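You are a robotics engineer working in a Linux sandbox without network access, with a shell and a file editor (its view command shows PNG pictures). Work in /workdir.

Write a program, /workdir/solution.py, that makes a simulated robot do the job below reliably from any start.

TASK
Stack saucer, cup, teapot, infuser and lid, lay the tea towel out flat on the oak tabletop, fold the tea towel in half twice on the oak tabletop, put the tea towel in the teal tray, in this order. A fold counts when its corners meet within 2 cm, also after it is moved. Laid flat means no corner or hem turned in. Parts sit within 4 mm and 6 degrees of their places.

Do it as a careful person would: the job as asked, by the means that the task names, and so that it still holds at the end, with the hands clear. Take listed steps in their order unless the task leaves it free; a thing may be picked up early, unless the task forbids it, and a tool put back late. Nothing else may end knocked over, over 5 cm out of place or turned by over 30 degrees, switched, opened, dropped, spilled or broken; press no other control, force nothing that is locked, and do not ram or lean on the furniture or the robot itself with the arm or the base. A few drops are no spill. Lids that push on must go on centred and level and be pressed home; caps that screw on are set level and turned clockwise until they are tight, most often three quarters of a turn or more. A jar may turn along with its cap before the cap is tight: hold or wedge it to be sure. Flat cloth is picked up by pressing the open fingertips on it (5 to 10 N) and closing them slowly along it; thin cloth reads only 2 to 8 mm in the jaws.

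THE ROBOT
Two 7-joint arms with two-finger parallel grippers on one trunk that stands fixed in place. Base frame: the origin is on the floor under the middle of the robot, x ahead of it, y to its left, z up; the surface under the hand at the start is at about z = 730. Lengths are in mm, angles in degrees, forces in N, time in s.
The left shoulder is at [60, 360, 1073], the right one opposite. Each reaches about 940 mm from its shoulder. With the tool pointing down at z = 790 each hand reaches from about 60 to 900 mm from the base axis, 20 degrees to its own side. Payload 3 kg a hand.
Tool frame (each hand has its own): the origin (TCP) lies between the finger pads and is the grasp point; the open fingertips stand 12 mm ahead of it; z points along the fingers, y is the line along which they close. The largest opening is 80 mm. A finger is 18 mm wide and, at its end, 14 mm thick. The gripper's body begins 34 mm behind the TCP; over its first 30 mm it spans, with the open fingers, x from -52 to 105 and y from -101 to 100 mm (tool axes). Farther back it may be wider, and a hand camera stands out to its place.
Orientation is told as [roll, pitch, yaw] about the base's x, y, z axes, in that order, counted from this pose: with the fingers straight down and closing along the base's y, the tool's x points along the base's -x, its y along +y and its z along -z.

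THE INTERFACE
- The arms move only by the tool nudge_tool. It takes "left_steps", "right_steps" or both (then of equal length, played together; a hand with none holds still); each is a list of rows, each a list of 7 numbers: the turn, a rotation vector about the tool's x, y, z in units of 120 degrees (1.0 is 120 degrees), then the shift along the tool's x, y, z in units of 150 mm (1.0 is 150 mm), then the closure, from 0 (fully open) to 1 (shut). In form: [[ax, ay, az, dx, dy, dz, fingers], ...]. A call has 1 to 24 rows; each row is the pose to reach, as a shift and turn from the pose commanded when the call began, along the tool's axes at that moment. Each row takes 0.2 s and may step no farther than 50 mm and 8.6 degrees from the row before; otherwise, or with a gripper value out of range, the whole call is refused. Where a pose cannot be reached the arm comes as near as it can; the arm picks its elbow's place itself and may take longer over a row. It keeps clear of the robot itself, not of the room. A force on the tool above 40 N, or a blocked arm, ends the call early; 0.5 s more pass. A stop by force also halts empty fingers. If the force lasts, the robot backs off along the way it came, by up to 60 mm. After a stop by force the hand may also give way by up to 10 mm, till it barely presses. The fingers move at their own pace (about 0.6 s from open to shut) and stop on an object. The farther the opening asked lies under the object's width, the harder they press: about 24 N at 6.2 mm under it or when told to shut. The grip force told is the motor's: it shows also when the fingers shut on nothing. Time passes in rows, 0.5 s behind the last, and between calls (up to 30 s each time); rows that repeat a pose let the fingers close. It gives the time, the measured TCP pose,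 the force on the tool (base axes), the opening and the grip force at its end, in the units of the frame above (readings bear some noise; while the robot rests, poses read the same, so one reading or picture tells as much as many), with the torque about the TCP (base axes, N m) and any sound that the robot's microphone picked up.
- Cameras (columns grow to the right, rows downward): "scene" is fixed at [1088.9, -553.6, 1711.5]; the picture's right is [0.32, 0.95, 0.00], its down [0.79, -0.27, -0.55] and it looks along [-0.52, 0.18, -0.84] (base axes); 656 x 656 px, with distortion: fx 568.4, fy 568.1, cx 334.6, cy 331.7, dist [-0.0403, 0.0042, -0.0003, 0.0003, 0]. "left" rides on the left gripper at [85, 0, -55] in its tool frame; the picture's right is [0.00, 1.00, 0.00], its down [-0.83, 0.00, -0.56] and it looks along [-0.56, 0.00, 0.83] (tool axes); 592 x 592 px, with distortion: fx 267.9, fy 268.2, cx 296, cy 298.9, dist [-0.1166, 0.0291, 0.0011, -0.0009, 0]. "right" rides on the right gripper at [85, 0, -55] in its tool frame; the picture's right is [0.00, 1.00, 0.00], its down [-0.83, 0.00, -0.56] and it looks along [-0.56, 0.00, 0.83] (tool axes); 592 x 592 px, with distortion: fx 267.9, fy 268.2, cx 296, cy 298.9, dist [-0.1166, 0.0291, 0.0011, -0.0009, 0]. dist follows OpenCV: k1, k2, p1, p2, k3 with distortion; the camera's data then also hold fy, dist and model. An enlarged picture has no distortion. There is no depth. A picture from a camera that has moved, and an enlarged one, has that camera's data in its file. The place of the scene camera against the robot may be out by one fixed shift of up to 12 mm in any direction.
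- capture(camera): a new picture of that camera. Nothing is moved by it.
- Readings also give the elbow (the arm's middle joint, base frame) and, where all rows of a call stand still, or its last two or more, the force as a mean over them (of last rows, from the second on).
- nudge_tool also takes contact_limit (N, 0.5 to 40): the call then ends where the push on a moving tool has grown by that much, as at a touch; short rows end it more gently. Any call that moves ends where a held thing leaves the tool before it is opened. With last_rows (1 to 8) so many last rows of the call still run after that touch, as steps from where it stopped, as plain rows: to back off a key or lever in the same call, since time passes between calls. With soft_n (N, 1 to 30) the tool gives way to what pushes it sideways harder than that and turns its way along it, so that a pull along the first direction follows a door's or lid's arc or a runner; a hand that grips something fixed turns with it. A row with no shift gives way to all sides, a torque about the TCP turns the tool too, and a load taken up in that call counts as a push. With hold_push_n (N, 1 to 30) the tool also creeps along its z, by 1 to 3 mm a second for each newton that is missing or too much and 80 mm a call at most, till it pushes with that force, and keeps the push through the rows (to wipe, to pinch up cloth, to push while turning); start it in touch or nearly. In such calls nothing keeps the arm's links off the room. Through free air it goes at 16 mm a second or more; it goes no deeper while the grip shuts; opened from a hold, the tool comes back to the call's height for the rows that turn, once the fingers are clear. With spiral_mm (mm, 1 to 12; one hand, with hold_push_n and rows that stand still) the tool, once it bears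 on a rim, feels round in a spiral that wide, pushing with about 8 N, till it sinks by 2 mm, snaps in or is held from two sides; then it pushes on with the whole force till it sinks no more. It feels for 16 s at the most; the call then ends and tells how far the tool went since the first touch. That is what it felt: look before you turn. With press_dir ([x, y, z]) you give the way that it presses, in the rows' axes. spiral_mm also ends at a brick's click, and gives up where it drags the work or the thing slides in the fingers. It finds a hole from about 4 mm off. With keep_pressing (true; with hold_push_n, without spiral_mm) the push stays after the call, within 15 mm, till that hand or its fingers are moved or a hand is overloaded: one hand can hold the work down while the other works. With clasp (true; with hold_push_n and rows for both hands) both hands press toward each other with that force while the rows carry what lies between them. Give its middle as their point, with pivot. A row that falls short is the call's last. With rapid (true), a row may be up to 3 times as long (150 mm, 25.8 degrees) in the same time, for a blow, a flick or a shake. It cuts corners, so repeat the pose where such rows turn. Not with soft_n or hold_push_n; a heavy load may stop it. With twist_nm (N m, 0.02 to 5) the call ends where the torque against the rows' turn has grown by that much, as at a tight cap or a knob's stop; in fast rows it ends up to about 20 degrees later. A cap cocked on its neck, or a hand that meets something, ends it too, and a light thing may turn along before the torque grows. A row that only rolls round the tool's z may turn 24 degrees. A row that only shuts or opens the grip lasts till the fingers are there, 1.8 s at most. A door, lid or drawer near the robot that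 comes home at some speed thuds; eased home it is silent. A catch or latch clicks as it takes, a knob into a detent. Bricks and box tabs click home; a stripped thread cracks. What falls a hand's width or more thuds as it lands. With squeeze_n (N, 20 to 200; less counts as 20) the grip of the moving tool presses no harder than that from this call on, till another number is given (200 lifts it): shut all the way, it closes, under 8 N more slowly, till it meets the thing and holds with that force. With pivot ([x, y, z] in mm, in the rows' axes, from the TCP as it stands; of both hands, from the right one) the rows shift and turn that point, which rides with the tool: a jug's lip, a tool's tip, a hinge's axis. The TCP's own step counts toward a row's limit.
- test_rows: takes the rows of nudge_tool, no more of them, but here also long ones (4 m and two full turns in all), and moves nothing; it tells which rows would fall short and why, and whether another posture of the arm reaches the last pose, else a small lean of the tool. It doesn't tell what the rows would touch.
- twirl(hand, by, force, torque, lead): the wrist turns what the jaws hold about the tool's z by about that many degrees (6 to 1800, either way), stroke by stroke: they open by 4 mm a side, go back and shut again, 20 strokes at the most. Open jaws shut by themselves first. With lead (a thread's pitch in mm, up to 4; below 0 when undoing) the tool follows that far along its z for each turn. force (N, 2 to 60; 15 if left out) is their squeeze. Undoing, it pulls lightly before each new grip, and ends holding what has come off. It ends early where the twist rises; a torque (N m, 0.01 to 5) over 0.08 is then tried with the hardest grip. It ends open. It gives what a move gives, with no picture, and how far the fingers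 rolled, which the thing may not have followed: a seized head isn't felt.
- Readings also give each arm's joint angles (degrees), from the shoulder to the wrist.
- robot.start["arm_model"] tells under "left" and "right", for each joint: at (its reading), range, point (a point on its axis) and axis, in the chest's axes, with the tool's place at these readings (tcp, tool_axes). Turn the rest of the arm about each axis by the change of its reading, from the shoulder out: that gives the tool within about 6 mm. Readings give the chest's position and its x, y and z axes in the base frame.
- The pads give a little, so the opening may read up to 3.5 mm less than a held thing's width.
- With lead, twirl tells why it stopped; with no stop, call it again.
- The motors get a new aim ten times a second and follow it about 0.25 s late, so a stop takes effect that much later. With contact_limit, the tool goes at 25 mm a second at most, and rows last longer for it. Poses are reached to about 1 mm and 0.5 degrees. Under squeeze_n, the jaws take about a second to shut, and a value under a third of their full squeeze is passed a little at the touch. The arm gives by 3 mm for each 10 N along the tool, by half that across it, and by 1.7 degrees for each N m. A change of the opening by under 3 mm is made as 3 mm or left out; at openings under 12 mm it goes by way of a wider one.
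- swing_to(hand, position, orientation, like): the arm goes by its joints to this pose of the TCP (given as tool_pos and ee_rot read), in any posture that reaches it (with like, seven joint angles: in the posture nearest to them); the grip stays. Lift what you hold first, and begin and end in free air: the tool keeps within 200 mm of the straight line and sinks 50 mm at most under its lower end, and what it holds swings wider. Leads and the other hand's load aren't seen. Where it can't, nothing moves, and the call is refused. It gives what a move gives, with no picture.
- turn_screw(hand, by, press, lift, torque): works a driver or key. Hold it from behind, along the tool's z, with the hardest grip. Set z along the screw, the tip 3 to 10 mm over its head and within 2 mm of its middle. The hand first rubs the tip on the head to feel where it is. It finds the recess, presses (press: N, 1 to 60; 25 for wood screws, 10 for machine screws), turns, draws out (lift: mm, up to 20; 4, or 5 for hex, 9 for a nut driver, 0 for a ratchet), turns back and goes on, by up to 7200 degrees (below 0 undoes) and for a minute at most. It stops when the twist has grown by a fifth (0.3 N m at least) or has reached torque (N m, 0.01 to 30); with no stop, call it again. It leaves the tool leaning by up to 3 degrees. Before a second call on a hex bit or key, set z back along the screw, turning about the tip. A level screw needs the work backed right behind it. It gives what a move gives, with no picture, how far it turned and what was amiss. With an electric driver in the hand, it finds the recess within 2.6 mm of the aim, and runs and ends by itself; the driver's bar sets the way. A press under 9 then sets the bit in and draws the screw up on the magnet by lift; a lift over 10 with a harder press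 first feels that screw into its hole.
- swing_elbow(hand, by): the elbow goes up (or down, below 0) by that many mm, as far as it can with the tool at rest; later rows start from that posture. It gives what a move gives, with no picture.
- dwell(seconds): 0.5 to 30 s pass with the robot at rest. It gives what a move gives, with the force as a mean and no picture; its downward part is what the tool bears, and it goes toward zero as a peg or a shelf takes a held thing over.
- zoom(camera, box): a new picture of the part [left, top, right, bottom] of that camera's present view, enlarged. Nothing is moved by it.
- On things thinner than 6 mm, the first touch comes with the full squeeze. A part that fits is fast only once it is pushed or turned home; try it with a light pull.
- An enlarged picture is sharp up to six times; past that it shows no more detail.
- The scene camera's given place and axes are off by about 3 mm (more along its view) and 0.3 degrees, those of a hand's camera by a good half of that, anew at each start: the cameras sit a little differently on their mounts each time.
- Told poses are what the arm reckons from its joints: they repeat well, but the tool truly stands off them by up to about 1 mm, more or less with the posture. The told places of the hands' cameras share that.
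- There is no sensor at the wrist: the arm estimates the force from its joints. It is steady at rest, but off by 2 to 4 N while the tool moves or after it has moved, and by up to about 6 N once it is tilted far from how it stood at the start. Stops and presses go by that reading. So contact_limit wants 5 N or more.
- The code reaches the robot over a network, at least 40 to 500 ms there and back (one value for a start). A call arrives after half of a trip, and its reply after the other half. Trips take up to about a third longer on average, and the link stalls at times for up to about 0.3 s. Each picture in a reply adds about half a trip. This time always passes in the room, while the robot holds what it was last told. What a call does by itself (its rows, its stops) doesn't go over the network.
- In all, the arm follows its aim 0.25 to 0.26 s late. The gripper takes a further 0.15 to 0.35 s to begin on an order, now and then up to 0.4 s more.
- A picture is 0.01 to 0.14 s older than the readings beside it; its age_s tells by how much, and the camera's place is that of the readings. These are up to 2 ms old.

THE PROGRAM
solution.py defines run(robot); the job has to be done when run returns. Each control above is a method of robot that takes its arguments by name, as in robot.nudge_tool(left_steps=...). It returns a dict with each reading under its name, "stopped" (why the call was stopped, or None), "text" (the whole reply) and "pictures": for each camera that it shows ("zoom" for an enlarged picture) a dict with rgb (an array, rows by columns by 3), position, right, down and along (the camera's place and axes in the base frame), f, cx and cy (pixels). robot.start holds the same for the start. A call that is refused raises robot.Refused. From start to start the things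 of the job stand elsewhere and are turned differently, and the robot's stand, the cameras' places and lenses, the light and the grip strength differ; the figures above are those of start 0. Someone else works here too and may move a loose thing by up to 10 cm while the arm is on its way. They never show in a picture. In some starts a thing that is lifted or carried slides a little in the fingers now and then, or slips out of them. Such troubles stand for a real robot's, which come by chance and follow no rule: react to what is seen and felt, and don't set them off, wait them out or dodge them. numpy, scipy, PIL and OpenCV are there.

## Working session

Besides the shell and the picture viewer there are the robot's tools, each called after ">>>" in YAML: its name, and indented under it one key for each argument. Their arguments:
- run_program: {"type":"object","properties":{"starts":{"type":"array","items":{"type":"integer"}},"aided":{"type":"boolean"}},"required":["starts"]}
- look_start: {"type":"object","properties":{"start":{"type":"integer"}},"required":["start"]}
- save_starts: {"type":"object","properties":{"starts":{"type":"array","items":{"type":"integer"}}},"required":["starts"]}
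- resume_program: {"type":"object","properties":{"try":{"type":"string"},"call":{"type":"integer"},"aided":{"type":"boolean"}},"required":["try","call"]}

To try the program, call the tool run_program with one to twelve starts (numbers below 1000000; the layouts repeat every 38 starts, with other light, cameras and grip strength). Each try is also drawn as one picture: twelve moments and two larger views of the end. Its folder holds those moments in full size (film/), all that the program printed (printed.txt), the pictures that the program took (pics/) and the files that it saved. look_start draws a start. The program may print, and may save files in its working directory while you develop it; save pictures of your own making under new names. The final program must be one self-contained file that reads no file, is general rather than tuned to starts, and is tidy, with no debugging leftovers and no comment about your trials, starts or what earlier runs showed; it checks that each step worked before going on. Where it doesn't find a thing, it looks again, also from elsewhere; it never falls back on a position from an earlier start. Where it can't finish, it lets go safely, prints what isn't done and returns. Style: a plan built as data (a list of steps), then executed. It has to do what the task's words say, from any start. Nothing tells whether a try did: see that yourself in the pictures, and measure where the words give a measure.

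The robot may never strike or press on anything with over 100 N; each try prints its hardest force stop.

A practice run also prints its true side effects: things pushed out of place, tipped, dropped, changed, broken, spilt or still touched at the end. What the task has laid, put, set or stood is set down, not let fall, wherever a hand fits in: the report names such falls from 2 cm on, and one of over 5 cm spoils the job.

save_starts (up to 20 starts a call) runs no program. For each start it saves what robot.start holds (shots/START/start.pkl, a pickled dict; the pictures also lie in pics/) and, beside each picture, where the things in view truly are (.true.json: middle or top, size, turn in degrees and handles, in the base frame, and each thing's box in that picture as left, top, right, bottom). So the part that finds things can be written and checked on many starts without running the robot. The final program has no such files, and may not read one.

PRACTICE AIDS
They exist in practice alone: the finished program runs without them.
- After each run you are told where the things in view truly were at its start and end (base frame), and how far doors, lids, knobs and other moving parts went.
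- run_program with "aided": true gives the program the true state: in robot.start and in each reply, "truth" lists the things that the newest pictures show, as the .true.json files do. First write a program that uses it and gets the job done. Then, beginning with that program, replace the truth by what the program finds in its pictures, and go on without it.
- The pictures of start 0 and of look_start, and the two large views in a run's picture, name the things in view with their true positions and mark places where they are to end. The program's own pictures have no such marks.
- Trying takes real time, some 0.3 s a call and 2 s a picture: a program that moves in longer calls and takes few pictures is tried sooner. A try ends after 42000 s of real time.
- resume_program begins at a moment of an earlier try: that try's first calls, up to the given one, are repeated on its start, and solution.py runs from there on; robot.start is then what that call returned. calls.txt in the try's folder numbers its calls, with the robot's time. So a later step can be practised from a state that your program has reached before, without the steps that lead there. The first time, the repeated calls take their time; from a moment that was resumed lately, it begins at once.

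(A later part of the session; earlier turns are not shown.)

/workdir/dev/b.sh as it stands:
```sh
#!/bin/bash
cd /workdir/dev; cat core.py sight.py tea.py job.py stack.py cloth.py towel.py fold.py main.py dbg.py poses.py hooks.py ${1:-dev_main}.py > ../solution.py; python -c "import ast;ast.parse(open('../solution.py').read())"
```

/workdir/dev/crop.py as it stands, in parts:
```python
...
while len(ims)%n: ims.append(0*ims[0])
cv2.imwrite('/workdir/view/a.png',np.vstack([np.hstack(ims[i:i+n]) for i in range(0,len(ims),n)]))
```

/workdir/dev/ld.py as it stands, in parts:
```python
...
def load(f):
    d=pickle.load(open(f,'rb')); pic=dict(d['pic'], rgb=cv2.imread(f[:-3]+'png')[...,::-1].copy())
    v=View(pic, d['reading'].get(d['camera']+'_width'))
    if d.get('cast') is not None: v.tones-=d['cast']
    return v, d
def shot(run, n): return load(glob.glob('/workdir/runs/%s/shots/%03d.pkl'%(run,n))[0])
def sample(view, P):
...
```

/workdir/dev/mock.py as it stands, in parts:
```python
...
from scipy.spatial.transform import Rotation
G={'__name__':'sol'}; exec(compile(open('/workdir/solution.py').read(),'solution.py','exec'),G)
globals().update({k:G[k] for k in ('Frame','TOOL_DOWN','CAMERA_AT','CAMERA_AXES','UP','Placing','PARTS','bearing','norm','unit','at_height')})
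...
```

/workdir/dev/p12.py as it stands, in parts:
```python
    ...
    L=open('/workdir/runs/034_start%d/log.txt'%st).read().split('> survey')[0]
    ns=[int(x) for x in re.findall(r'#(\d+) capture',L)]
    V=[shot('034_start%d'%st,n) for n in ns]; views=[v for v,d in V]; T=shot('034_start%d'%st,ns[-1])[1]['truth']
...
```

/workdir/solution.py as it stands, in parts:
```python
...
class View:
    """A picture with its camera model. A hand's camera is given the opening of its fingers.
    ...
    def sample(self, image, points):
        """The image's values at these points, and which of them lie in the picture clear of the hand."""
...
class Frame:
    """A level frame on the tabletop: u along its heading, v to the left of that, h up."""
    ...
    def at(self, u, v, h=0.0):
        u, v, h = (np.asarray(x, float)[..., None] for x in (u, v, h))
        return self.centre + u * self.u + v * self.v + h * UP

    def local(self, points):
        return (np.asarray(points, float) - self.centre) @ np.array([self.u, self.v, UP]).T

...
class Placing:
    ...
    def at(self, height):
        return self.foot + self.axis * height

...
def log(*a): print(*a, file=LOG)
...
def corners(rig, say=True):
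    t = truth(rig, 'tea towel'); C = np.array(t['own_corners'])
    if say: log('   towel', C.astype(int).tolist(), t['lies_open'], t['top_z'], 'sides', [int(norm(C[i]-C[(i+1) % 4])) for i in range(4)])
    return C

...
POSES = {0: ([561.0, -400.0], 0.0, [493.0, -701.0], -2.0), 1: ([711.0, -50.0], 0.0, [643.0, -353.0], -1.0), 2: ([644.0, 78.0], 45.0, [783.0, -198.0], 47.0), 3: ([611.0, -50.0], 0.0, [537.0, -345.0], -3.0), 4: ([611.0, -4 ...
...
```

```bash
cd /workdir; cd runs; for s in 457 459 463 458 468 471; do echo == $s; grep -E '^   > (FAILED|flat|laid|edge|fold|MISS fold|MISS tray|pinch|STEP lay)' 062_start$s/log.txt | sed 's/lay the tea towel out flat//; s/TRUE//' | cut -c6-175; done
```

```text
== 457
FAILED stand the cup on the saucer the cup does not sit on the saucer 74.80
STEP  295.80
pinch ((5.20 4.40)) [[-90,3,1],[-127,-72,1],[-107,-43,10],[51,95,1]] 0.27
pinch ((2.50 22.40)) [[-60,-87,1],[35,79,103],[77,-208,1],[91,-290,1]] 0.41
edge l:c1@15 r:c0@20 sides[269,347,269,345]
laid outline(81% sure 1.00) [[-282,-179,-80],[-296,89,-82],[22,90,3],[26,-185,3]] 0.81
flat [-81.0, -44.4, 0.0] -0.27 [397.9, 273.0] [2.9, 1.1, 1.7, 4.6] 3.80 [[-281,-179,1],[-282,94,1],[114,93,3],[115,-183,3]] 0.99
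pinch ((3.10 1.20) (3.40 0.80)) [[-264,-181,1],[-265,95,1],[96,95,3],[100,-182,3]] 0.91
fold [-176.8, -61.0, 2.0] [-176.4, -61.0, 0.0] -179.79 [201.0, 276.9] [4.6, 3.3, 0.4, 1.4] 3.89 1.02 [[-81,-198,1],[-82,78,1],[-82,78,5],[-78,-198,5]] 0.51
MISS fold [[1,138,1],[1,-138,1],[1,-138,5],[-2,138,5]] f1 [5,4] max 276 w [] t 508.8
pinch ((7.60 6.60) (5.70 2.80)) [[-80,-183,1],[-80,61,1],[-80,60,5],[-77,-183,5]] 0.46
FAILED fold the tea towel in half again the hands did not get through with the towel 534.20
STEP  534.20
FAILED  the towel slipped out of the fingers 573.10
STEP  573.10
FAILED  the hanging corner was not gripped 603.60
STEP  603.60
== 459
FAILED stand the cup on the saucer the cup does not sit on the saucer 77.50
FAILED put the infuser in the teapot the infuser could not be measured 263.70
FAILED put the infuser in the teapot the infuser could not be measured 338.40
STEP  454.60
pinch ((6.60 3.60)) [[-63,14,1],[-77,-68,7],[-73,-4,11],[96,98,1]] 0.29
FAILED  the towel's next corner did not show 579.80
STEP  579.80
FAILED  the hanging corner was not gripped 614.20
STEP  614.20
FAILED  the towel's next corner did not show 663.70
STEP  663.70
FAILED  the towel's next corner did not show 716.10
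STEP  716.10
pinch ((0.00 16.40)) [[26,-27,1],[-55,-22,1],[-6,-1,13],[-225,-30,7]] 0.26
FAILED  the towel was not gripped 772.60
STEP  772.60
== 463
STEP  197.40
pinch ((4.90 30.10)) [[-131,-3,1],[-161,-85,1],[-148,-70,29],[-66,130,1]] 0.25
pinch ((2.30 31.90)) [[1,-139,1],[117,-269,92],[-6,48,9],[134,157,1]] 0.45
edge l:c0@19 r:c1@21 sides[264,361,254,347]
laid outline(79% sure 1.00) [[-290,92,-88],[-298,-171,-72],[29,-137,1],[8,137,1]] 0.81
flat [-85.8, -25.7, 0.0] -0.36 [400.6, 274.8] [1.4, 6.3, 5.9, 2.2] 4.91 [[-281,110,1],[-287,-159,2],[107,-165,1],[115,112,2]] 0.99
pinch ((3.10 1.20) (3.10 2.00)) [[-263,113,1],[-270,-160,2],[91,-165,1],[99,112,1]] 0.92
fold [-59.3, -42.7, 2.0] [-59.1, -42.4, 0.0] 14.84 [201.3, 278.4] [1.3, 6.0, 2.8, 2.0] 4.33 1.03 [[-187,64,1],[-119,-200,2],[-115,-196,1],[-185,73,1]] 0.52
MISS fold [[-1,133,1],[-4,-139,2],[1,-136,1],[3,141,1]] f1 [9,6] max 280 w [] t 389.5
pinch ((4.90 6.60) (3.60 1.00)) [[-174,48,2],[-117,-184,3],[-111,-186,2],[-175,69,1]] 0.46
FAILED fold the tea towel in half again no way was found to lay the fold down 407.20
STEP  407.20
FAILED  no way was found to hand the towel over 407.20
STEP  407.20
FAILED  no way was found to hand the towel over 407.20
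STEP  407.20
pinch ((2.60 31.60)) [[-184,24,1],[-134,-171,4],[-108,-189,3],[-160,74,1]] 0.46
FAILED  the towel's next corner did not show 494.60
STEP  494.60
pinch ((2.60 12.80)) [[72,2,11],[135,11,46],[0,-143,1],[118,-277,97]] 0.3
edge l:c2@20 r:c3@23 sides[253,343,277,379]
laid outline(80% sure 1.00) [[26,-150,1],[4,123,1],[-293,87,-94],[-309,-175,-77]] 0.8
flat [-81.2, -35.7, 0.0] -0.74 [399.3, 274.7] [1.9, 2.3, 6.6, 5.3] 4.11 [[112,-171,1],[115,103,1],[-277,103,1],[-283,-169,1]] 1.0
pinch ((3.10 2.20) (3.10 1.00)) [[96,-173,1],[98,102,1],[-260,104,1],[-265,-171,1]] 0.93
fold [-60.1, -44.4, 2.0] [-59.9, -43.5, 0.0] 15.18 [201.7, 279.2] [1.8, 4.7, 2.8, 1.9] 3.12 1.03 [[-112,-197,5],[-184,67,1],[-190,65,3],[-119,-202,8]] 0.52
MISS fold [[4,-136,5],[3,137,1],[-3,137,3],[-4,-139,8]] f1 [9,7] max 276 w [] t 643.0
pinch ((5.70 2.70) (4.90 31.50)) [[-114,-183,5],[-182,49,1],[-186,47,3],[-120,-188,8]] 0.46
FAILED fold the tea towel in half again the hands did not get through with the towel 667.00
STEP  667.00
== 458
STEP  211.30
pinch ((7.00 14.70)) [[-132,34,1],[-137,-64,5],[-60,-14,48],[15,157,1]] 0.25
FAILED  the towel's next corner did not show 305.20
STEP  305.20
FAILED  the towel's next corner did not show 349.20
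STEP  349.20
pinch ((3.50 8.30)) [[10,5,1],[11,-90,1],[-89,0,5],[-146,-43,32]] 0.22
FAILED  the towel's next corner did not show 460.10
STEP  460.10
pinch ((2.90 24.00)) [[-31,33,6],[-31,-123,1],[-41,-31,8],[-142,-2,1]] 0.23
pinch ((2.60 23.80)) [[-113,-96,1],[-77,-265,109],[-33,58,1],[138,23,1]] 0.35
edge l:c0@20 r:c1@22 sides[269,367,266,344]
laid outline(80% sure 1.00) [[-297,92,-86],[-298,-171,-80],[19,-157,1],[7,118,3]] 0.81
flat [-86.8, -27.7, 0.0] -0.20 [394.4, 270.3] [1.5, 2.9, 2.8, 7.2] 5.12 [[-282,105,1],[-287,-164,1],[109,-170,1],[110,105,3]] 1.0
pinch ((3.50 0.50) (3.50 0.60)) [[-265,108,1],[-269,-166,1],[93,-171,1],[94,104,3]] 0.92
fold [-61.3, -21.4, 2.0] [-61.5, -21.0, 0.0] 0.05 [199.6, 277.6] [2.6, 6.2, 1.3, 0.5] 3.90 1.02 [[-160,114,2],[-162,-161,3],[-157,-161,1],[-154,116,1]] 0.52
MISS fold [[-2,137,2],[-3,-138,3],[1,-138,1],[4,139,1]] f1 [7,5] max 276 w [] t 641.2
pinch ((5.50 1.30) (5.20 0.00)) [[-158,99,2],[-160,-142,3],[-150,-157,1],[-150,110,1]] 0.48
fold [-79.7, -8.1, 2.0] [-76.1, -7.4, 0.0] -52.41 [174.7, 159.5] [0.5, 19.2, 13.5, 13.3] 23.59 0.99 [[-96,90,1],[-82,-12,1],[-51,-5,1],[-70,94,1]] 0.26
MISS fold [[-48,-21,1],[54,-8,1],[46,24,1],[-52,5,1]] f1 [26,33] max 106 w [] t 682.7
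FAILED fold the tea towel in half again the towel's edges do not meet 686.60
STEP  686.60
== 468
FAILED stand the teapot on the cup the teapot slipped out of the fingers 108.40
FAILED stand the teapot on the cup the teapot slipped out of the fingers 141.30
STEP  285.90
pinch ((4.10 41.70)) [[-158,31,1],[-197,-7,3],[-124,-60,34],[5,82,22]] 0.24
FAILED  the towel's next corner did not show 373.40
STEP  373.40
FAILED  the towel's next corner did not show 417.60
STEP  417.60
pinch ((3.90 41.90)) [[-28,18,1],[-95,-39,1],[-38,-48,30],[-218,14,9]] 0.26
FAILED  the towel's next corner did not show 496.10
STEP  496.10
pinch ((2.30 42.60)) [[-58,-48,24],[-148,-30,14],[22,-52,1],[-45,12,1]] 0.22
FAILED  the towel's next corner did not show 588.60
STEP  588.60
== 471
STEP  194.80
pinch ((4.00 7.40)) [[-149,40,1],[-178,-47,15],[-116,-3,38],[0,113,1]] 0.28
pinch ((2.60 32.80)) [[-35,20,7],[99,136,12],[23,-99,1],[112,-255,130]] 0.42
edge l:c0@139 r:c3@31 sides[190,234,260,275]
laid outline(46% sure 1.00) [[-288,-30,-19],[-114,47,1],[-153,-187,1],[-292,-164,-87]] 0.49
flat [-20.8, -32.2, 0.0] -11.02 [273.5, 265.9] [1.3, 41.2, 6.7, 6.0] 36.64 [[-100,-21,1],[98,50,1],[81,-188,1],[-187,-135,1]] 0.66
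FAILED  a corner or hem of the towel is turned in 353.30
STEP  353.30
pinch ((12.90 30.50)) [[-95,-14,1],[97,46,1],[82,-188,1],[-185,-128,1]] 0.66
FAILED  the towel's next corner did not show 449.60
STEP  449.60
pinch ((2.30 32.90)) [[-13,52,4],[133,139,1],[-15,-110,1],[127,-250,124]] 0.45
edge l:c2@24 r:c3@19 sides[210,344,243,386]
laid outline(69% sure 1.00) [[35,-23,3],[16,134,1],[-296,59,-79],[-327,-140,-30]] 0.7
flat [-80.9, -2.7, 0.0] 1.18 [397.8, 222.6] [9.8, 8.0, 8.8, 3.4] 6.88 [[111,-50,3],[116,110,1],[-280,98,1],[-281,-97,8]] 0.82
FAILED  a corner or hem of the towel is turned in 555.20
STEP  555.20
```

```bash
cd /workdir/runs; for s in 456 460 488 482 465; do echo == $s; grep -E '^   > (FAILED|flat|laid|edge|fold|MISS fold|MISS tray|STEP find where)' 062_start$s/log.txt | sed 's/lay the tea towel out flat//; s/TRUE//' | cut -c6-165; done; for d in 062_*; do echo $d $(stat -c %y $(ls -tr $d/shots/*.png | tail -1) | cut -c12-19); done | tr '\n' ' '
```

```text
== 456
STEP find where the teal tray leaves room 235.10
FAILED  the towel's next corner did not show 329.30
edge l:c1@19 r:c0@31 sides[240,344,75,333]
FAILED  the towel was not found 457.50
FAILED  the towel was not found 473.60
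FAILED  the towel was not found 489.80
FAILED  the towel was not found 505.80
FAILED  the towel was not found 521.90
FAILED  the towel was not found 537.90
FAILED  the towel was not found 553.90
== 460
FAILED stand the cup on the saucer the cup does not sit on the saucer 62.00
STEP find where the teal tray leaves room 262.10
edge l:c1@21 r:c0@31 sides[263,358,258,322]
laid outline(77% sure 1.00) [[-282,-116,-96],[-295,146,-89],[15,135,1],[7,-126,1]] 0.79
flat [-82.3, -21.4, 0.0] -1.12 [397.2, 270.6] [4.8, 2.1, 13.2, 9.4] 9.31 [[-281,-151,1],[-279,121,1],[113,111,1],[110,-150,1]] 0.99
FAILED  a corner or hem of the towel is turned in 426.10
edge l:c1@34 r:c0@34 sides[207,327,264,322]
FAILED  the way of the left hand was barred 475.00
edge l:c0@17 r:c1@30 sides[265,321,155,236]
FAILED  the hands did not get through with the towel 570.10
FAILED  no way was found to hand the towel over 570.10
FAILED  no way was found to hand the towel over 570.10
FAILED  the towel's next corner did not show 691.50
== 488
FAILED put the infuser in the teapot the infuser slipped out of the fingers 127.70
STEP find where the teal tray leaves room 224.00
edge l:c3@20 r:c2@29 sides[248,330,268,311]
laid outline(86% sure 1.00) [[1,102,1],[52,-166,1],[-282,-215,2],[-276,51,4]] 0.85
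flat [-61.8, -43.7, 0.0] 3.61 [358.8, 271.6] [1.4, 1.8, 8.2, 1.7] 6.07 [[109,108,1],[122,-165,1],[-206,-185,1],[-221,86,1]] 0.91
FAILED  a corner or hem of the towel is turned in 376.70
edge l:c0@33 r:c1@47 sides[211,307,242,325]
FAILED  the way of the left hand was barred 423.90
FAILED  no place was found to hang the towel 444.10
FAILED  no place was found to hang the towel 444.10
FAILED  no place was found to hang the towel 476.20
FAILED  no place was found to hang the towel 502.60
FAILED  no place was found to hang the towel 530.00
FAILED  no place was found to hang the towel 561.80
== 482
FAILED stand the cup on the saucer the cup does not sit on the saucer 65.10
FAILED stand the teapot on the cup the teapot does not sit on the cup 169.80
FAILED stand the teapot on the cup the teapot slipped out of the fingers 225.80
FAILED put the lid on the infuser the lid was not gripped 347.10
FAILED put the lid on the infuser the lid slipped out of the fingers 381.80
STEP find where the teal tray leaves room 434.00
FAILED  the towel's next corner did not show 537.40
FAILED  the towel's next corner did not show 587.40
FAILED  the towel's next corner did not show 718.40
edge l:c1@32 r:c0@23 sides[257,326,137,290]
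laid outline(40% sure 1.00) [[-306,-80,-163],[-291,78,-98],[-3,0,4],[-180,-80,1]] 0.43
flat [-87.1, -31.0, 0.0] -32.10 [343.8, 216.9] [11.0, 36.5, 56.2, 25.7] 40.41 [[-312,-26,-2],[-213,126,1],[156,-15,2],[-48,-116,1]] 0.71
FAILED  a corner or hem of the towel is turned in 906.20
== 465
STEP find where the teal tray leaves room 214.30
edge l:c1@24 r:c0@29 sides[263,384,269,326]
laid outline(75% sure 1.00) [[-301,-171,-105],[-300,97,-98],[10,82,1],[-6,-193,1]] 0.77
flat [-82.5, -46.9, 0.0] 1.47 [399.2, 272.8] [2.2, 2.4, 3.4, 5.5] 4.98 [[-280,-187,1],[-290,85,1],[108,97,1],[116,-180,1]] 1.0
fold [-96.9, -19.6, 2.0] [-96.9, -19.6, 0.0] -89.63 [199.9, 279.2] [3.7, 3.8, 2.9, 1.5] 2.60 1.02 [[-235,81,3],[40,79,2],[38,77,1],[-242,74,2]] 0.52
MISS fold [[-3,-135,3],[-2,140,2],[1,137,1],[4,-142,2]] f1 [10,4] max 282 w [] t 436.7
FAILED fold the tea towel in half again the hands did not get through with the towel 462.80
FAILED  the hanging towel was not seen 480.00
FAILED  the hanging towel was not seen 491.50
edge l:c1@22 r:c0@23 sides[264,317,200,259]
FAILED  the towel was not found 675.00
062_start456 10:39:19 062_start457 10:46:09 062_start458 11:28:00 062_start459 11:03:45 062_start460 11:17:50 062_start463 11:11:49 062_start465 11:12:49 062_start466 09:41:14 062_start468 11:01:18 062_start471 10:54:32 062_start482 11:32:32 062_start488 10:53:21 
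```

```bash
cd /workdir/runs; for d in 062_*; do echo == $d; grep -E '^   > (crown [lr]|tips|air|stretch 4)' $d/log.txt | sed 's/TRUE//; s/\.0//g; s/, /,/g' | awk '/> air/{a=a" "$5"/"$6} /> crown/{c=$3" "$4" "$5} /> tips/{n=NF; print a" |", c, "|", $3, $(n-1); a=""}' | cut -c1-220; done
```

```text
== 062_start456
 l:c1@19/r:c3@29 | l:c1@20 r:c3@22 sides[241,366,197,312] | [-145,25,0] [[-53,5,1],[22,150,109],[-99,-146,1],[19,-263,16]]
 l:c1@19/r:c3@19 | l:c1@19 r:c3@19 sides[254,386,248,385] | [-145,25,0] [[-84,38,1],[23,168,111],[-110,-127,1],[32,-220,44]]
== 062_start457
 l:c1@37/r:c3@23 l:c1@16/r:c3@22 | l:c1@16 r:c3@24 sides[267,383,259,387] | [-86.6,-101.3,0] [[-74,-78,1],[35,79,103],[77,-208,1],[91,-290,1]]
== 062_start458
 l:c3@25/r:c1@43 l:c3@25/r:c1@19 | l:c3@25 r:c1@18 sides[245,392,253,389] | [-145,25,0] [[-129,-118,3],[34,-205,1],[-66,42,1],[23,174,108]]
 l:c3@25/r:c1@24 | l:c3@24 r:c1@23 sides[265,384,249,388] | [-145,25,0] [[-132,-110,1],[49,-209,1],[-60,36,1],[23,176,109]]
 l:c3@17/r:c1@24 l:c3@27/r:c1@23 | l:c3@26 r:c1@22 sides[270,376,246,384] | [-145,25,0] [[-95,-124,1],[85,-104,1],[5,41,1],[17,170,124]]
 l:c3@27/r:c1@23 | l:c3@26 r:c1@22 sides[235,388,195,308] | [-155.4,-68.4,0] [[-129,-104,1],[-77,-265,109],[-30,58,1],[138,23,1]]
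== 062_start459
 l:c1@43/r:c3@18 l:c1@21/r:c3@18 | l:c1@20 r:c3@17 sides[267,386,254,385] | [-25,-125,0] [[37,24,1],[106,122,1],[64,-127,1],[142,-268,115]]
 l:c1@34/r:c3@18 l:c1@25/r:c3@18 | l:c1@24 r:c3@17 sides[261,385,257,382] | [-25,-125,0] [[58,21,2],[135,92,1],[67,-129,1],[142,-266,117]]
 l:c1@22/r:c3@18 | l:c1@21 r:c3@18 sides[266,376,257,383] | [-25,-125,0] [[57,20,1],[130,28,7],[64,-125,1],[142,-266,118]]
== 062_start460
 l:c1@23/r:c3@35 | l:c1@21 r:c3@20 sides[258,325,175,327] | [-86.6,38.7,0] [[-74,49,1],[46,196,108],[120,-30,1],[138,-211,1]]
 l:c0@27/r:c2@33 | l:c0@25 r:c2@31 sides[264,303,185,369] | [-86.6,38.7,0] [[53,212,109],[-33,53,5],[147,-153,17],[34,-67,1]]
 l:c3@33/r:c1@8 l:c3@33/r:c1@8 | l:c3@24 r:c1@8 sides[234,384,191,368] | [-86.6,38.7,0] [[-5,-94,5],[106,-100,1],[-41,101,3],[19,216,89]]
== 062_start463
 l:c3@25/r:c1@33 l:c3@28/r:c1@21 | l:c3@22 r:c1@21 sides[236,389,259,366] | [-45,-125,0] [[-7,-154,1],[117,-269,92],[-6,48,9],[134,157,1]]
 l:c1@18/r:c3@31 | l:c1@20 r:c3@27 sides[239,372,193,286] | [-86.6,-101.3,0] [[49,-96,10],[44,67,113],[97,-243,1],[91,-288,1]]
 l:c1@18/r:c3@24 | l:c1@17 r:c3@24 sides[257,383,240,353] | [-45,-125,0] [[72,2,11],[135,11,46],[-16,-156,1],[118,-277,97]]
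== 062_start465
 l:c1@54/r:c3@27 l:c1@24/r:c3@25 | l:c1@23 r:c3@26 sides[262,383,242,383] | [-145,25,0] [[-137,69,7],[18,159,126],[-47,-128,1],[11,-202,1]]
 l:c1@23/r:c3@104 l:c1@23/r:c3@28 | l:c1@24 r:c3@29 sides[265,368,229,379] | [-145,25,0] [[-100,13,3],[26,166,113],[-86,-114,1],[60,-143,11]]
== 062_start466
== 062_start468
 l:c3@22/r:c1@31 l:c3@22/r:c1@21 | l:c3@21 r:c1@21 sides[243,370,233,365] | [-152.2,-15.9,0] [[-30,-163,4],[-92,-207,26],[-74,9,1],[47,86,109]]
 l:c3@21/r:c1@21 | l:c3@21 r:c1@21 sides[258,383,241,382] | [-152.2,-15.9,0] [[-138,-185,6],[-20,-241,37],[-110,59,1],[47,86,110]]
 l:c3@13/r:c1@26 | l:c3@13 r:c1@26 sides[241,385,201,311] | [-155.4,-88.4,0] [[-60,-123,5],[-83,-285,113],[6,25,2],[70,79,1]]
 l:c2@36/r:c0@18 | l:c2@26 r:c0@18 sides[241,299,175,256] | [-155.4,-88.4,0] [[-74,-282,108],[-50,-116,1],[116,79,1],[22,-145,17]]
== 062_start471
 l:c1@52/r:c3@24 l:c1@18/r:c3@26 | l:c1@19 r:c3@26 sides[261,389,246,387] | [-45,-125,0] [[-27,40,8],[102,140,11],[22,-103,1],[112,-255,131]]
 l:c1@84/r:c3@20 l:c1@23/r:c3@16 | l:c1@23 r:c3@18 sides[263,384,260,389] | [-45,-125,0] [[-19,46,7],[130,131,8],[38,-88,1],[126,-260,117]]
 l:c1@27/r:c3@16 | l:c1@26 r:c3@18 sides[236,386,257,380] | [-45,-125,0] [[-11,53,5],[132,141,1],[-24,-122,1],[127,-250,124]]
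== 062_start482
 l:c3@10/r:c1@23 l:c3@27/r:c1@24 | l:c3@26 r:c1@23 sides[264,385,265,383] | [-25,-125,0] [[30,-118,1],[143,-274,115],[3,36,3],[147,100,1]]
 l:c3@15/r:c1@24 | l:c3@14 r:c1@23 sides[260,384,248,384] | [-25,-125,0] [[42,-122,1],[143,-275,114],[44,32,3],[131,48,14]]
 l:c3@104/r:c1@25 l:c3@23/r:c1@24 | l:c3@23 r:c1@26 sides[248,336,251,265] | [-25,-125,0] [[106,-118,5],[129,-275,97],[35,-15,2],[88,28,1]]
 l:c2@108/r:c0@23 l:c2@21/r:c0@23 | l:c2@21 r:c0@23 sides[264,363,241,377] | [-25,-125,0] [[144,-271,121],[46,-125,2],[110,127,3],[56,14,10]]
== 062_start488
 l:c3@23/r:c1@7 l:c3@23/r:c1@30 | l:c3@23 r:c1@29 sides[250,379,255,386] | [-105,5,0] [[38,-129,2],[68,-122,3],[-86,51,1],[67,152,116]]
```

```bash
cat > /tmp/cr.py <<'E'
import sys,pickle,numpy as np,cv2,re,glob
G={'__name__':'sol'}; exec(compile(open('/workdir/solution.py').read(),'solution.py','exec'),G); globals().update(G)
ims=[]
for d in sorted(glob.glob('/workdir/runs/062_*')):
    L=open(d+'/log.txt').read().split('\n'); cap=None; s=int(d.split('start')[1]); c,a,_,_=POSES[s%38]; T=Frame((*c,0),a)
    for i,l in enumerate(L):
        m=re.match(r'#(\d+) capture',l)
        if m: cap=int(m.group(1))
        if l.startswith('   > tips'):
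            bad='FAILED' in L[i+1]
            k=pickle.load(open(d+'/shots/%03d.pkl'%cap,'rb')); v=View(dict(k['pic'],rgb=cv2.imread(d+'/shots/%03d.png'%cap)))
            P=T.at(*np.meshgrid(np.arange(200,-220,-1.7),np.arange(230,-310,-1.7),indexing='ij'),2.)
            im=v.sample(v.rgb,P)[0].copy(); C=T.local(np.array(k['truth']['tea towel']['own_corners'],float))
            for j,q in enumerate(C): cv2.circle(im,(int((230-q[1])/1.7),int((200-q[0])/1.7)),4,(0,0,255) if q[2]<30 else (255,0,0),1)
            cv2.putText(im,'%d %s'%(s,'BAD' if bad else 'ok'),(3,14),0,0.5,(0,0,255) if bad else (0,255,0),1); ims.append(im)
while len(ims)%6: ims.append(0*ims[0])
cv2.imwrite('/workdir/view/a.png',np.vstack([np.hstack(ims[i:i+6]) for i in range(0,len(ims),6)]))
E
cd /tmp; python cr.py
```

```text
(no output)
```

View /workdir/view/a.png

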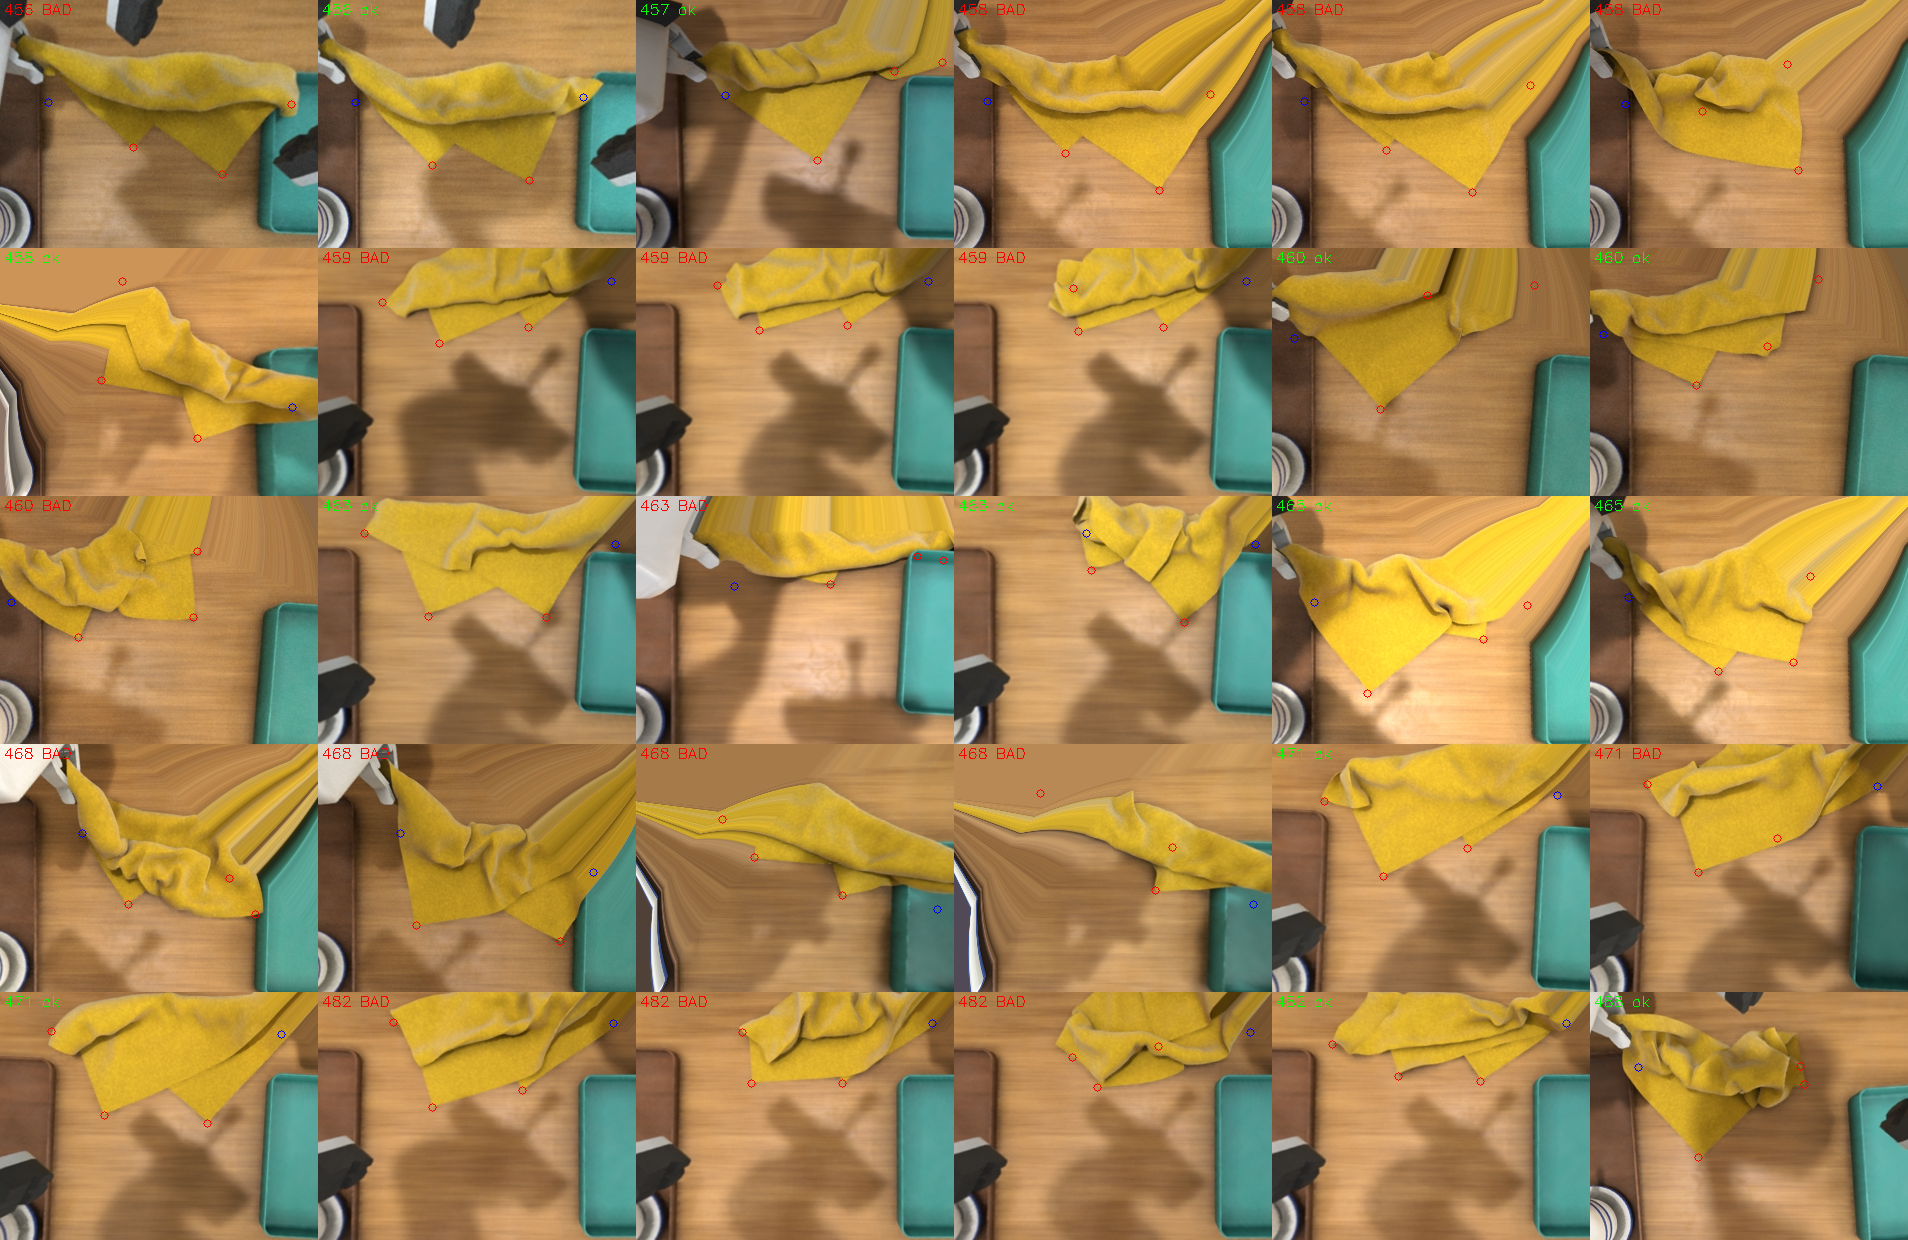

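```bash
cd /workdir/runs; f() { sed 's/TRUE//; s/\.0//g; s/, /,/g' | cut -c1-$1; }; for s in 456 465; do echo == $s; n=$(grep -n 'FAILED.*not found' 062_start$s/log.txt | head -1 | cut -d: -f1); head -$n 062_start$s/log.txt | awk '/> edge/{buf=""} {buf=buf"\n"$0} END{print buf}' | grep -v -E 'capture' | head -7 | f 210; done; for s in 460 488; do echo == $s; grep -B5 'was barred' 062_start$s/log.txt | f 330; done; for s in 457 463 465; do echo == $s;  grep -B4 -m1 'again the hands did not get through' 062_start$s/log.txt | f 420; done
```

```text
== 456

   > edge l:c1@19 r:c0@31 sides[240,344,75,333]
#206 nudge_tool L[21] [279.3,-344.9,814] [10.1,-5.5,-150.3] F[0.5,1.8,0.4] w1.9/24 R[21] [278.1,-555,815.7] [5.5,-11.9,70.9] F[-0.5,1.5,-0.8] w2.5/12 t=425.4 real=88 
#207 nudge_tool L[2] [246.3,-344.8,768.9] [10,-5.4,-150.3] F[-0.4,2.5,1.8] w1.9/23 R[2] [245.7,-554.8,770.7] [7.1,-12.4,70.6] F[-2.6,0.2,-1.5] w2.5/11 t=426.8 real=21 
   > convey [[-334,-156,14],[-307,67,52],[-14,-70,2],[22,-145,1]] 0.61
#208 nudge_tool L[1] [246.7,-345,769.1] [10.1,-5.5,-150.3] F[0.73,1.23,1.5] w50.2/0 R[1] [245.6,-555.1,769.8] [7.1,-12.7,70.5] F[-19,0.6,-1.14] w50.2/0 t=428.8 real=26 
#209 nudge_tool L[4] [246,-344.6,856.5] [10,-5.5,-150.3] F[-0.7,2,-1.1] w50.2/0 R[4] [246.1,-555.5,857.6] [7.2,-12.6,70.6] F[0.1,-1.3,-1.7] w50.2/0 t=432.5 real=51 
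== 465

   > edge l:c1@22 r:c0@23 sides[264,317,200,259]
#369 nudge_tool L[21] [417.9,-111.5,814.5] [0.2,-2.6,-44.7] F[3.1,-0.6,-0.3] w2/40 R[21] [583.6,-278.8,816.5] [2.1,-1.9,81] F[-1.2,2.1,-3.1] w3.4/16 t=650.1 real=99  stops so far: 1,the hardest at 40 N
#370 nudge_tool L[2] [394.3,-134.6,769.9] [0.2,-2.6,-44.7] F[0.7,-2,1.1] w2/40 R[2] [560.8,-301.7,771.6] [2.2,-1.8,81] F[-0.7,1.2,-1.4] w3.4/16 t=651.2 real=22  stops so far: 1,the hardest at 40 N
   > convey [[-351,-155,30],[-329,98,53],[-315,-177,-30],[-75,-182,12]] 0.36
#371 nudge_tool L[1] [394.2,-134.2,769.5] [0.1,-2.6,-44.8] F[-0.36,-1.59,0.54] w49.8/0 R[1] [560.9,-301.7,771.2] [2.2,-1.6,81] F[-0.63,1.31,-2.4] w49.6/0 t=652.7 real=26  stops so far: 1,the hardest at 40 N
#372 nudge_tool L[4] [395.1,-134.8,857.4] [0.1,-2.6,-44.8] F[1.1,-3.4,1.5] w49.8/0 R[4] [560.3,-301.9,859.3] [2.2,-1.6,80.9] F[-0.9,0.9,-1.5] w49.6/0 t=654.9 real=23  stops so far: 1,the hardest at 40 N
== 460
   > convey [[-321,-121,6],[-336,102,13],[31,141,1],[27,-126,1]] 0.9
#250 nudge_tool L[1] [290.6,-300,771.8] [-2.5,1.5,26.4] F[0.15,-0.72,0.68] w49.8/0 R[1] [291.7,-532.3,768.8] [3.6,-5.3,83.8] F[0.71,0.86,-0.14] w49.8/0 t=465.6 real=31 
#251 nudge_tool L[4] [292.7,-300.7,860] [-2.4,1.4,26.4] F[0,-0.6,-0.1] w49.8/0 R[4] [294,-536.1,857] [3.5,-5.3,83.9] F[-1.7,-0.1,0.7] w49.8/0 t=467.5 real=20 
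#253 nudge_tool L[21] [503.9,429.6,1043] [-0.2,0.4,42.3] F[0.3,-0.4,0.1] w79.8/0 t=472.7 real=15 
#254 nudge_tool L[8] [280.2,627.2,1106.9] [0.8,-0.6,50.3] F[-0.2,-0.4,0.8] w79.8/0 t=475 real=7 
   > FAILED lay the tea towel out flat the way of the left hand was barred 4750
== 488
   > convey [[-317,26,15],[-276,-172,3],[8,-198,31],[-1,57,3]] 0.73
#258 nudge_tool L[1] [215.1,-314.6,769.1] [18.2,-7,-158.9] F[-1.66,1.5,-0.91] w50.3/0 R[1] [206.8,-534.6,765.4] [25,4.3,3.2] F[1.13,-0.76,0.61] w50.3/0 t=414.6 real=35 
#259 nudge_tool L[4] [214,-311.9,854.9] [17.5,-6.8,-158.8] F[-2.3,0.9,-2] w50.3/0 R[4] [209.9,-540.6,855.1] [24.5,4,2.6] F[0.4,-1.7,-1] w50.3/0 t=416 real=16 
#261 nudge_tool L[21] [513.4,388.2,1051.1] [-5.3,-3.3,-23.9] F[-0.3,0.8,-0.9] w79.9/0 t=421.1 real=17 
#262 nudge_tool L[11] [283.5,629.7,1105.1] [0.4,-0.9,50.1] F[-1,1.9,0.1] w79.9/0 t=423.9 real=9 
   > FAILED lay the tea towel out flat the way of the left hand was barred 423.90
== 457
   > convey [[-81,-74,23],[-79,-59,21],[-79,-52,28],[-80,-78,28]] 06
   > MISS hang [[-3,-8,23],[2,6,21],[4,13,28],[-3,-12,28]] f1 [6,10] max 26 w [7.6,5.7] t 530.8
#285 nudge_tool L[20] [525.5,-59.6,881.7] [-0.2,-7.6,-85.2] F[0.7,0.5,0.7] w7.1/6 R[20] [538.7,-207.8,880.8] [0.3,-7.4,94] F[-1.2,1.7,-0.7] w5.7/3 t=534.2 real=44 STOP stopped in row 13 (right hand): the held thing left the tool; the commanded pose is now the measured one
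   > convey [[-173,11,13],[-188,14,12],[-195,14,19],[-168,12,21]] 07
   > FAILED fold the tea towel in half again the hands did not get through with the towel 534.20
== 463
   > convey [[-136,-90,28],[-146,-78,23],[-154,-66,29],[-144,-98,29]] 08
   > MISS hang [[7,-9,28],[0,5,23],[-4,19,29],[-3,-15,29]] f1 [11,16] max 33 w [5.7,5.2] t 664.8
#422 nudge_tool L[18] [563,-1.7,883.7] [0,-7.5,-106.4] F[-3.5,0.9,-2.7] w5.5/3 R[18] [513.4,-144.2,883.7] [0,-7.6,70.6] F[-0.7,-0.4,-1.1] w4.9/20 t=667 real=35 STOP stopped in row 8 (left hand): the held thing left the tool; the commanded pose is now the measured one
   > convey [[-138,-153,20],[-154,-155,16],[-158,-161,23],[-136,-164,22]] 07
   > FAILED fold the tea towel in half again the hands did not get through with the towel 6670
== 465
   > convey [[-183,-34,3],[-17,-16,2],[-10,-22,1],[-186,-60,2]] 0.18
   > MISS hang [[2,-84,3],[-17,82,2],[-11,89,1],[27,-87,2]] f1 [26,9] max 180 w [5.6,5.6] t 460.7
#263 nudge_tool L[18] [555.8,73.2,885.7] [-0.4,-7.9,-80.8] F[4.3,-1.9,1.2] w5.6/0 R[18] [575.8,-76.9,885.9] [0.6,-8,94.7] F[-0.5,1.1,-3] w5.6/5 t=462.8 real=41 STOP stopped in row 6 (right hand): the held thing left the tool; the commanded pose is now the measured one stops so far: 1,the hardest at 40 N
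   > convey [[-194,-22,3],[-41,-15,2],[-36,-21,1],[-192,-46,2]] 0.16
   > FAILED fold the tea towel in half again the hands did not get through with the towel 462.80
```

```bash
cd /workdir; ls; wc -l dev/*.py; cat dev/b.sh
```

```text
dev
old
pics
runs
shots
solution.py
start0
view
    26 dev/air.py
   388 dev/cloth.py
   382 dev/cloth_061.py
   361 dev/core.py
    11 dev/crop.py
    71 dev/dbg.py
     6 dev/dev_main.py
    12 dev/e1.py
    22 dev/e10.py
    19 dev/e11.py
    18 dev/e12.py
    11 dev/e13.py
    34 dev/e14.py
    48 dev/e2.py
    45 dev/e20.py
    15 dev/e21.py
    22 dev/e22.py
    19 dev/e23.py
    25 dev/e24.py
    57 dev/e25.py
    83 dev/e26.py
    96 dev/e27.py
   107 dev/e28.py
   105 dev/e29.py
    42 dev/e3.py
    25 dev/e30.py
     7 dev/e31.py
    18 dev/e32.py
    25 dev/e33.py
    20 dev/e4.py
    10 dev/e5.py
    13 dev/e6.py
    16 dev/e7.py
    19 dev/e8.py
    26 dev/e9.py
    53 dev/ex.py
    47 dev/f1.py
    34 dev/fake.py
   184 dev/fold.py
   172 dev/fold_061.py
    26 dev/hooks.py
    23 dev/ik.py
   205 dev/job.py
    36 dev/ld.py
    60 dev/lib0.py
    11 dev/m1.py
    21 dev/m2.py
    52 dev/main.py
    89 dev/mock.py
    10 dev/mont.py
    30 dev/p1.py
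     9 dev/p10.py
    10 dev/p11.py
    14 dev/p12.py
    16 dev/p13.py
     8 dev/p14.py
     9 dev/p15.py
    23 dev/p2.py
    25 dev/p3.py
    10 dev/p4.py
     9 dev/p5.py
    18 dev/p6.py
    18 dev/p7.py
     9 dev/p8.py
    16 dev/p9.py
    25 dev/plan1.py
    11 dev/plan2.py
     9 dev/plan3.py
    20 dev/poses.py
    11 dev/show.py
   128 dev/sight.py
   228 dev/stack.py
    22 dev/summ.py
    17 dev/summ2.py
   192 dev/tea.py
    25 dev/top.py
   453 dev/towel.py
   410 dev/towel_061.py
    82 dev/towel_oldfold.py
    18 dev/tv.py
    49 dev/x27.py
    60 dev/x28.py
    58 dev/x29.py
  5269 total
#!/bin/bash
cd /workdir/dev; cat core.py sight.py tea.py job.py stack.py cloth.py towel.py fold.py main.py dbg.py poses.py hooks.py ${1:-dev_main}.py > ../solution.py; python -c "import ast;ast.parse(open('../solution.py').read())"
```

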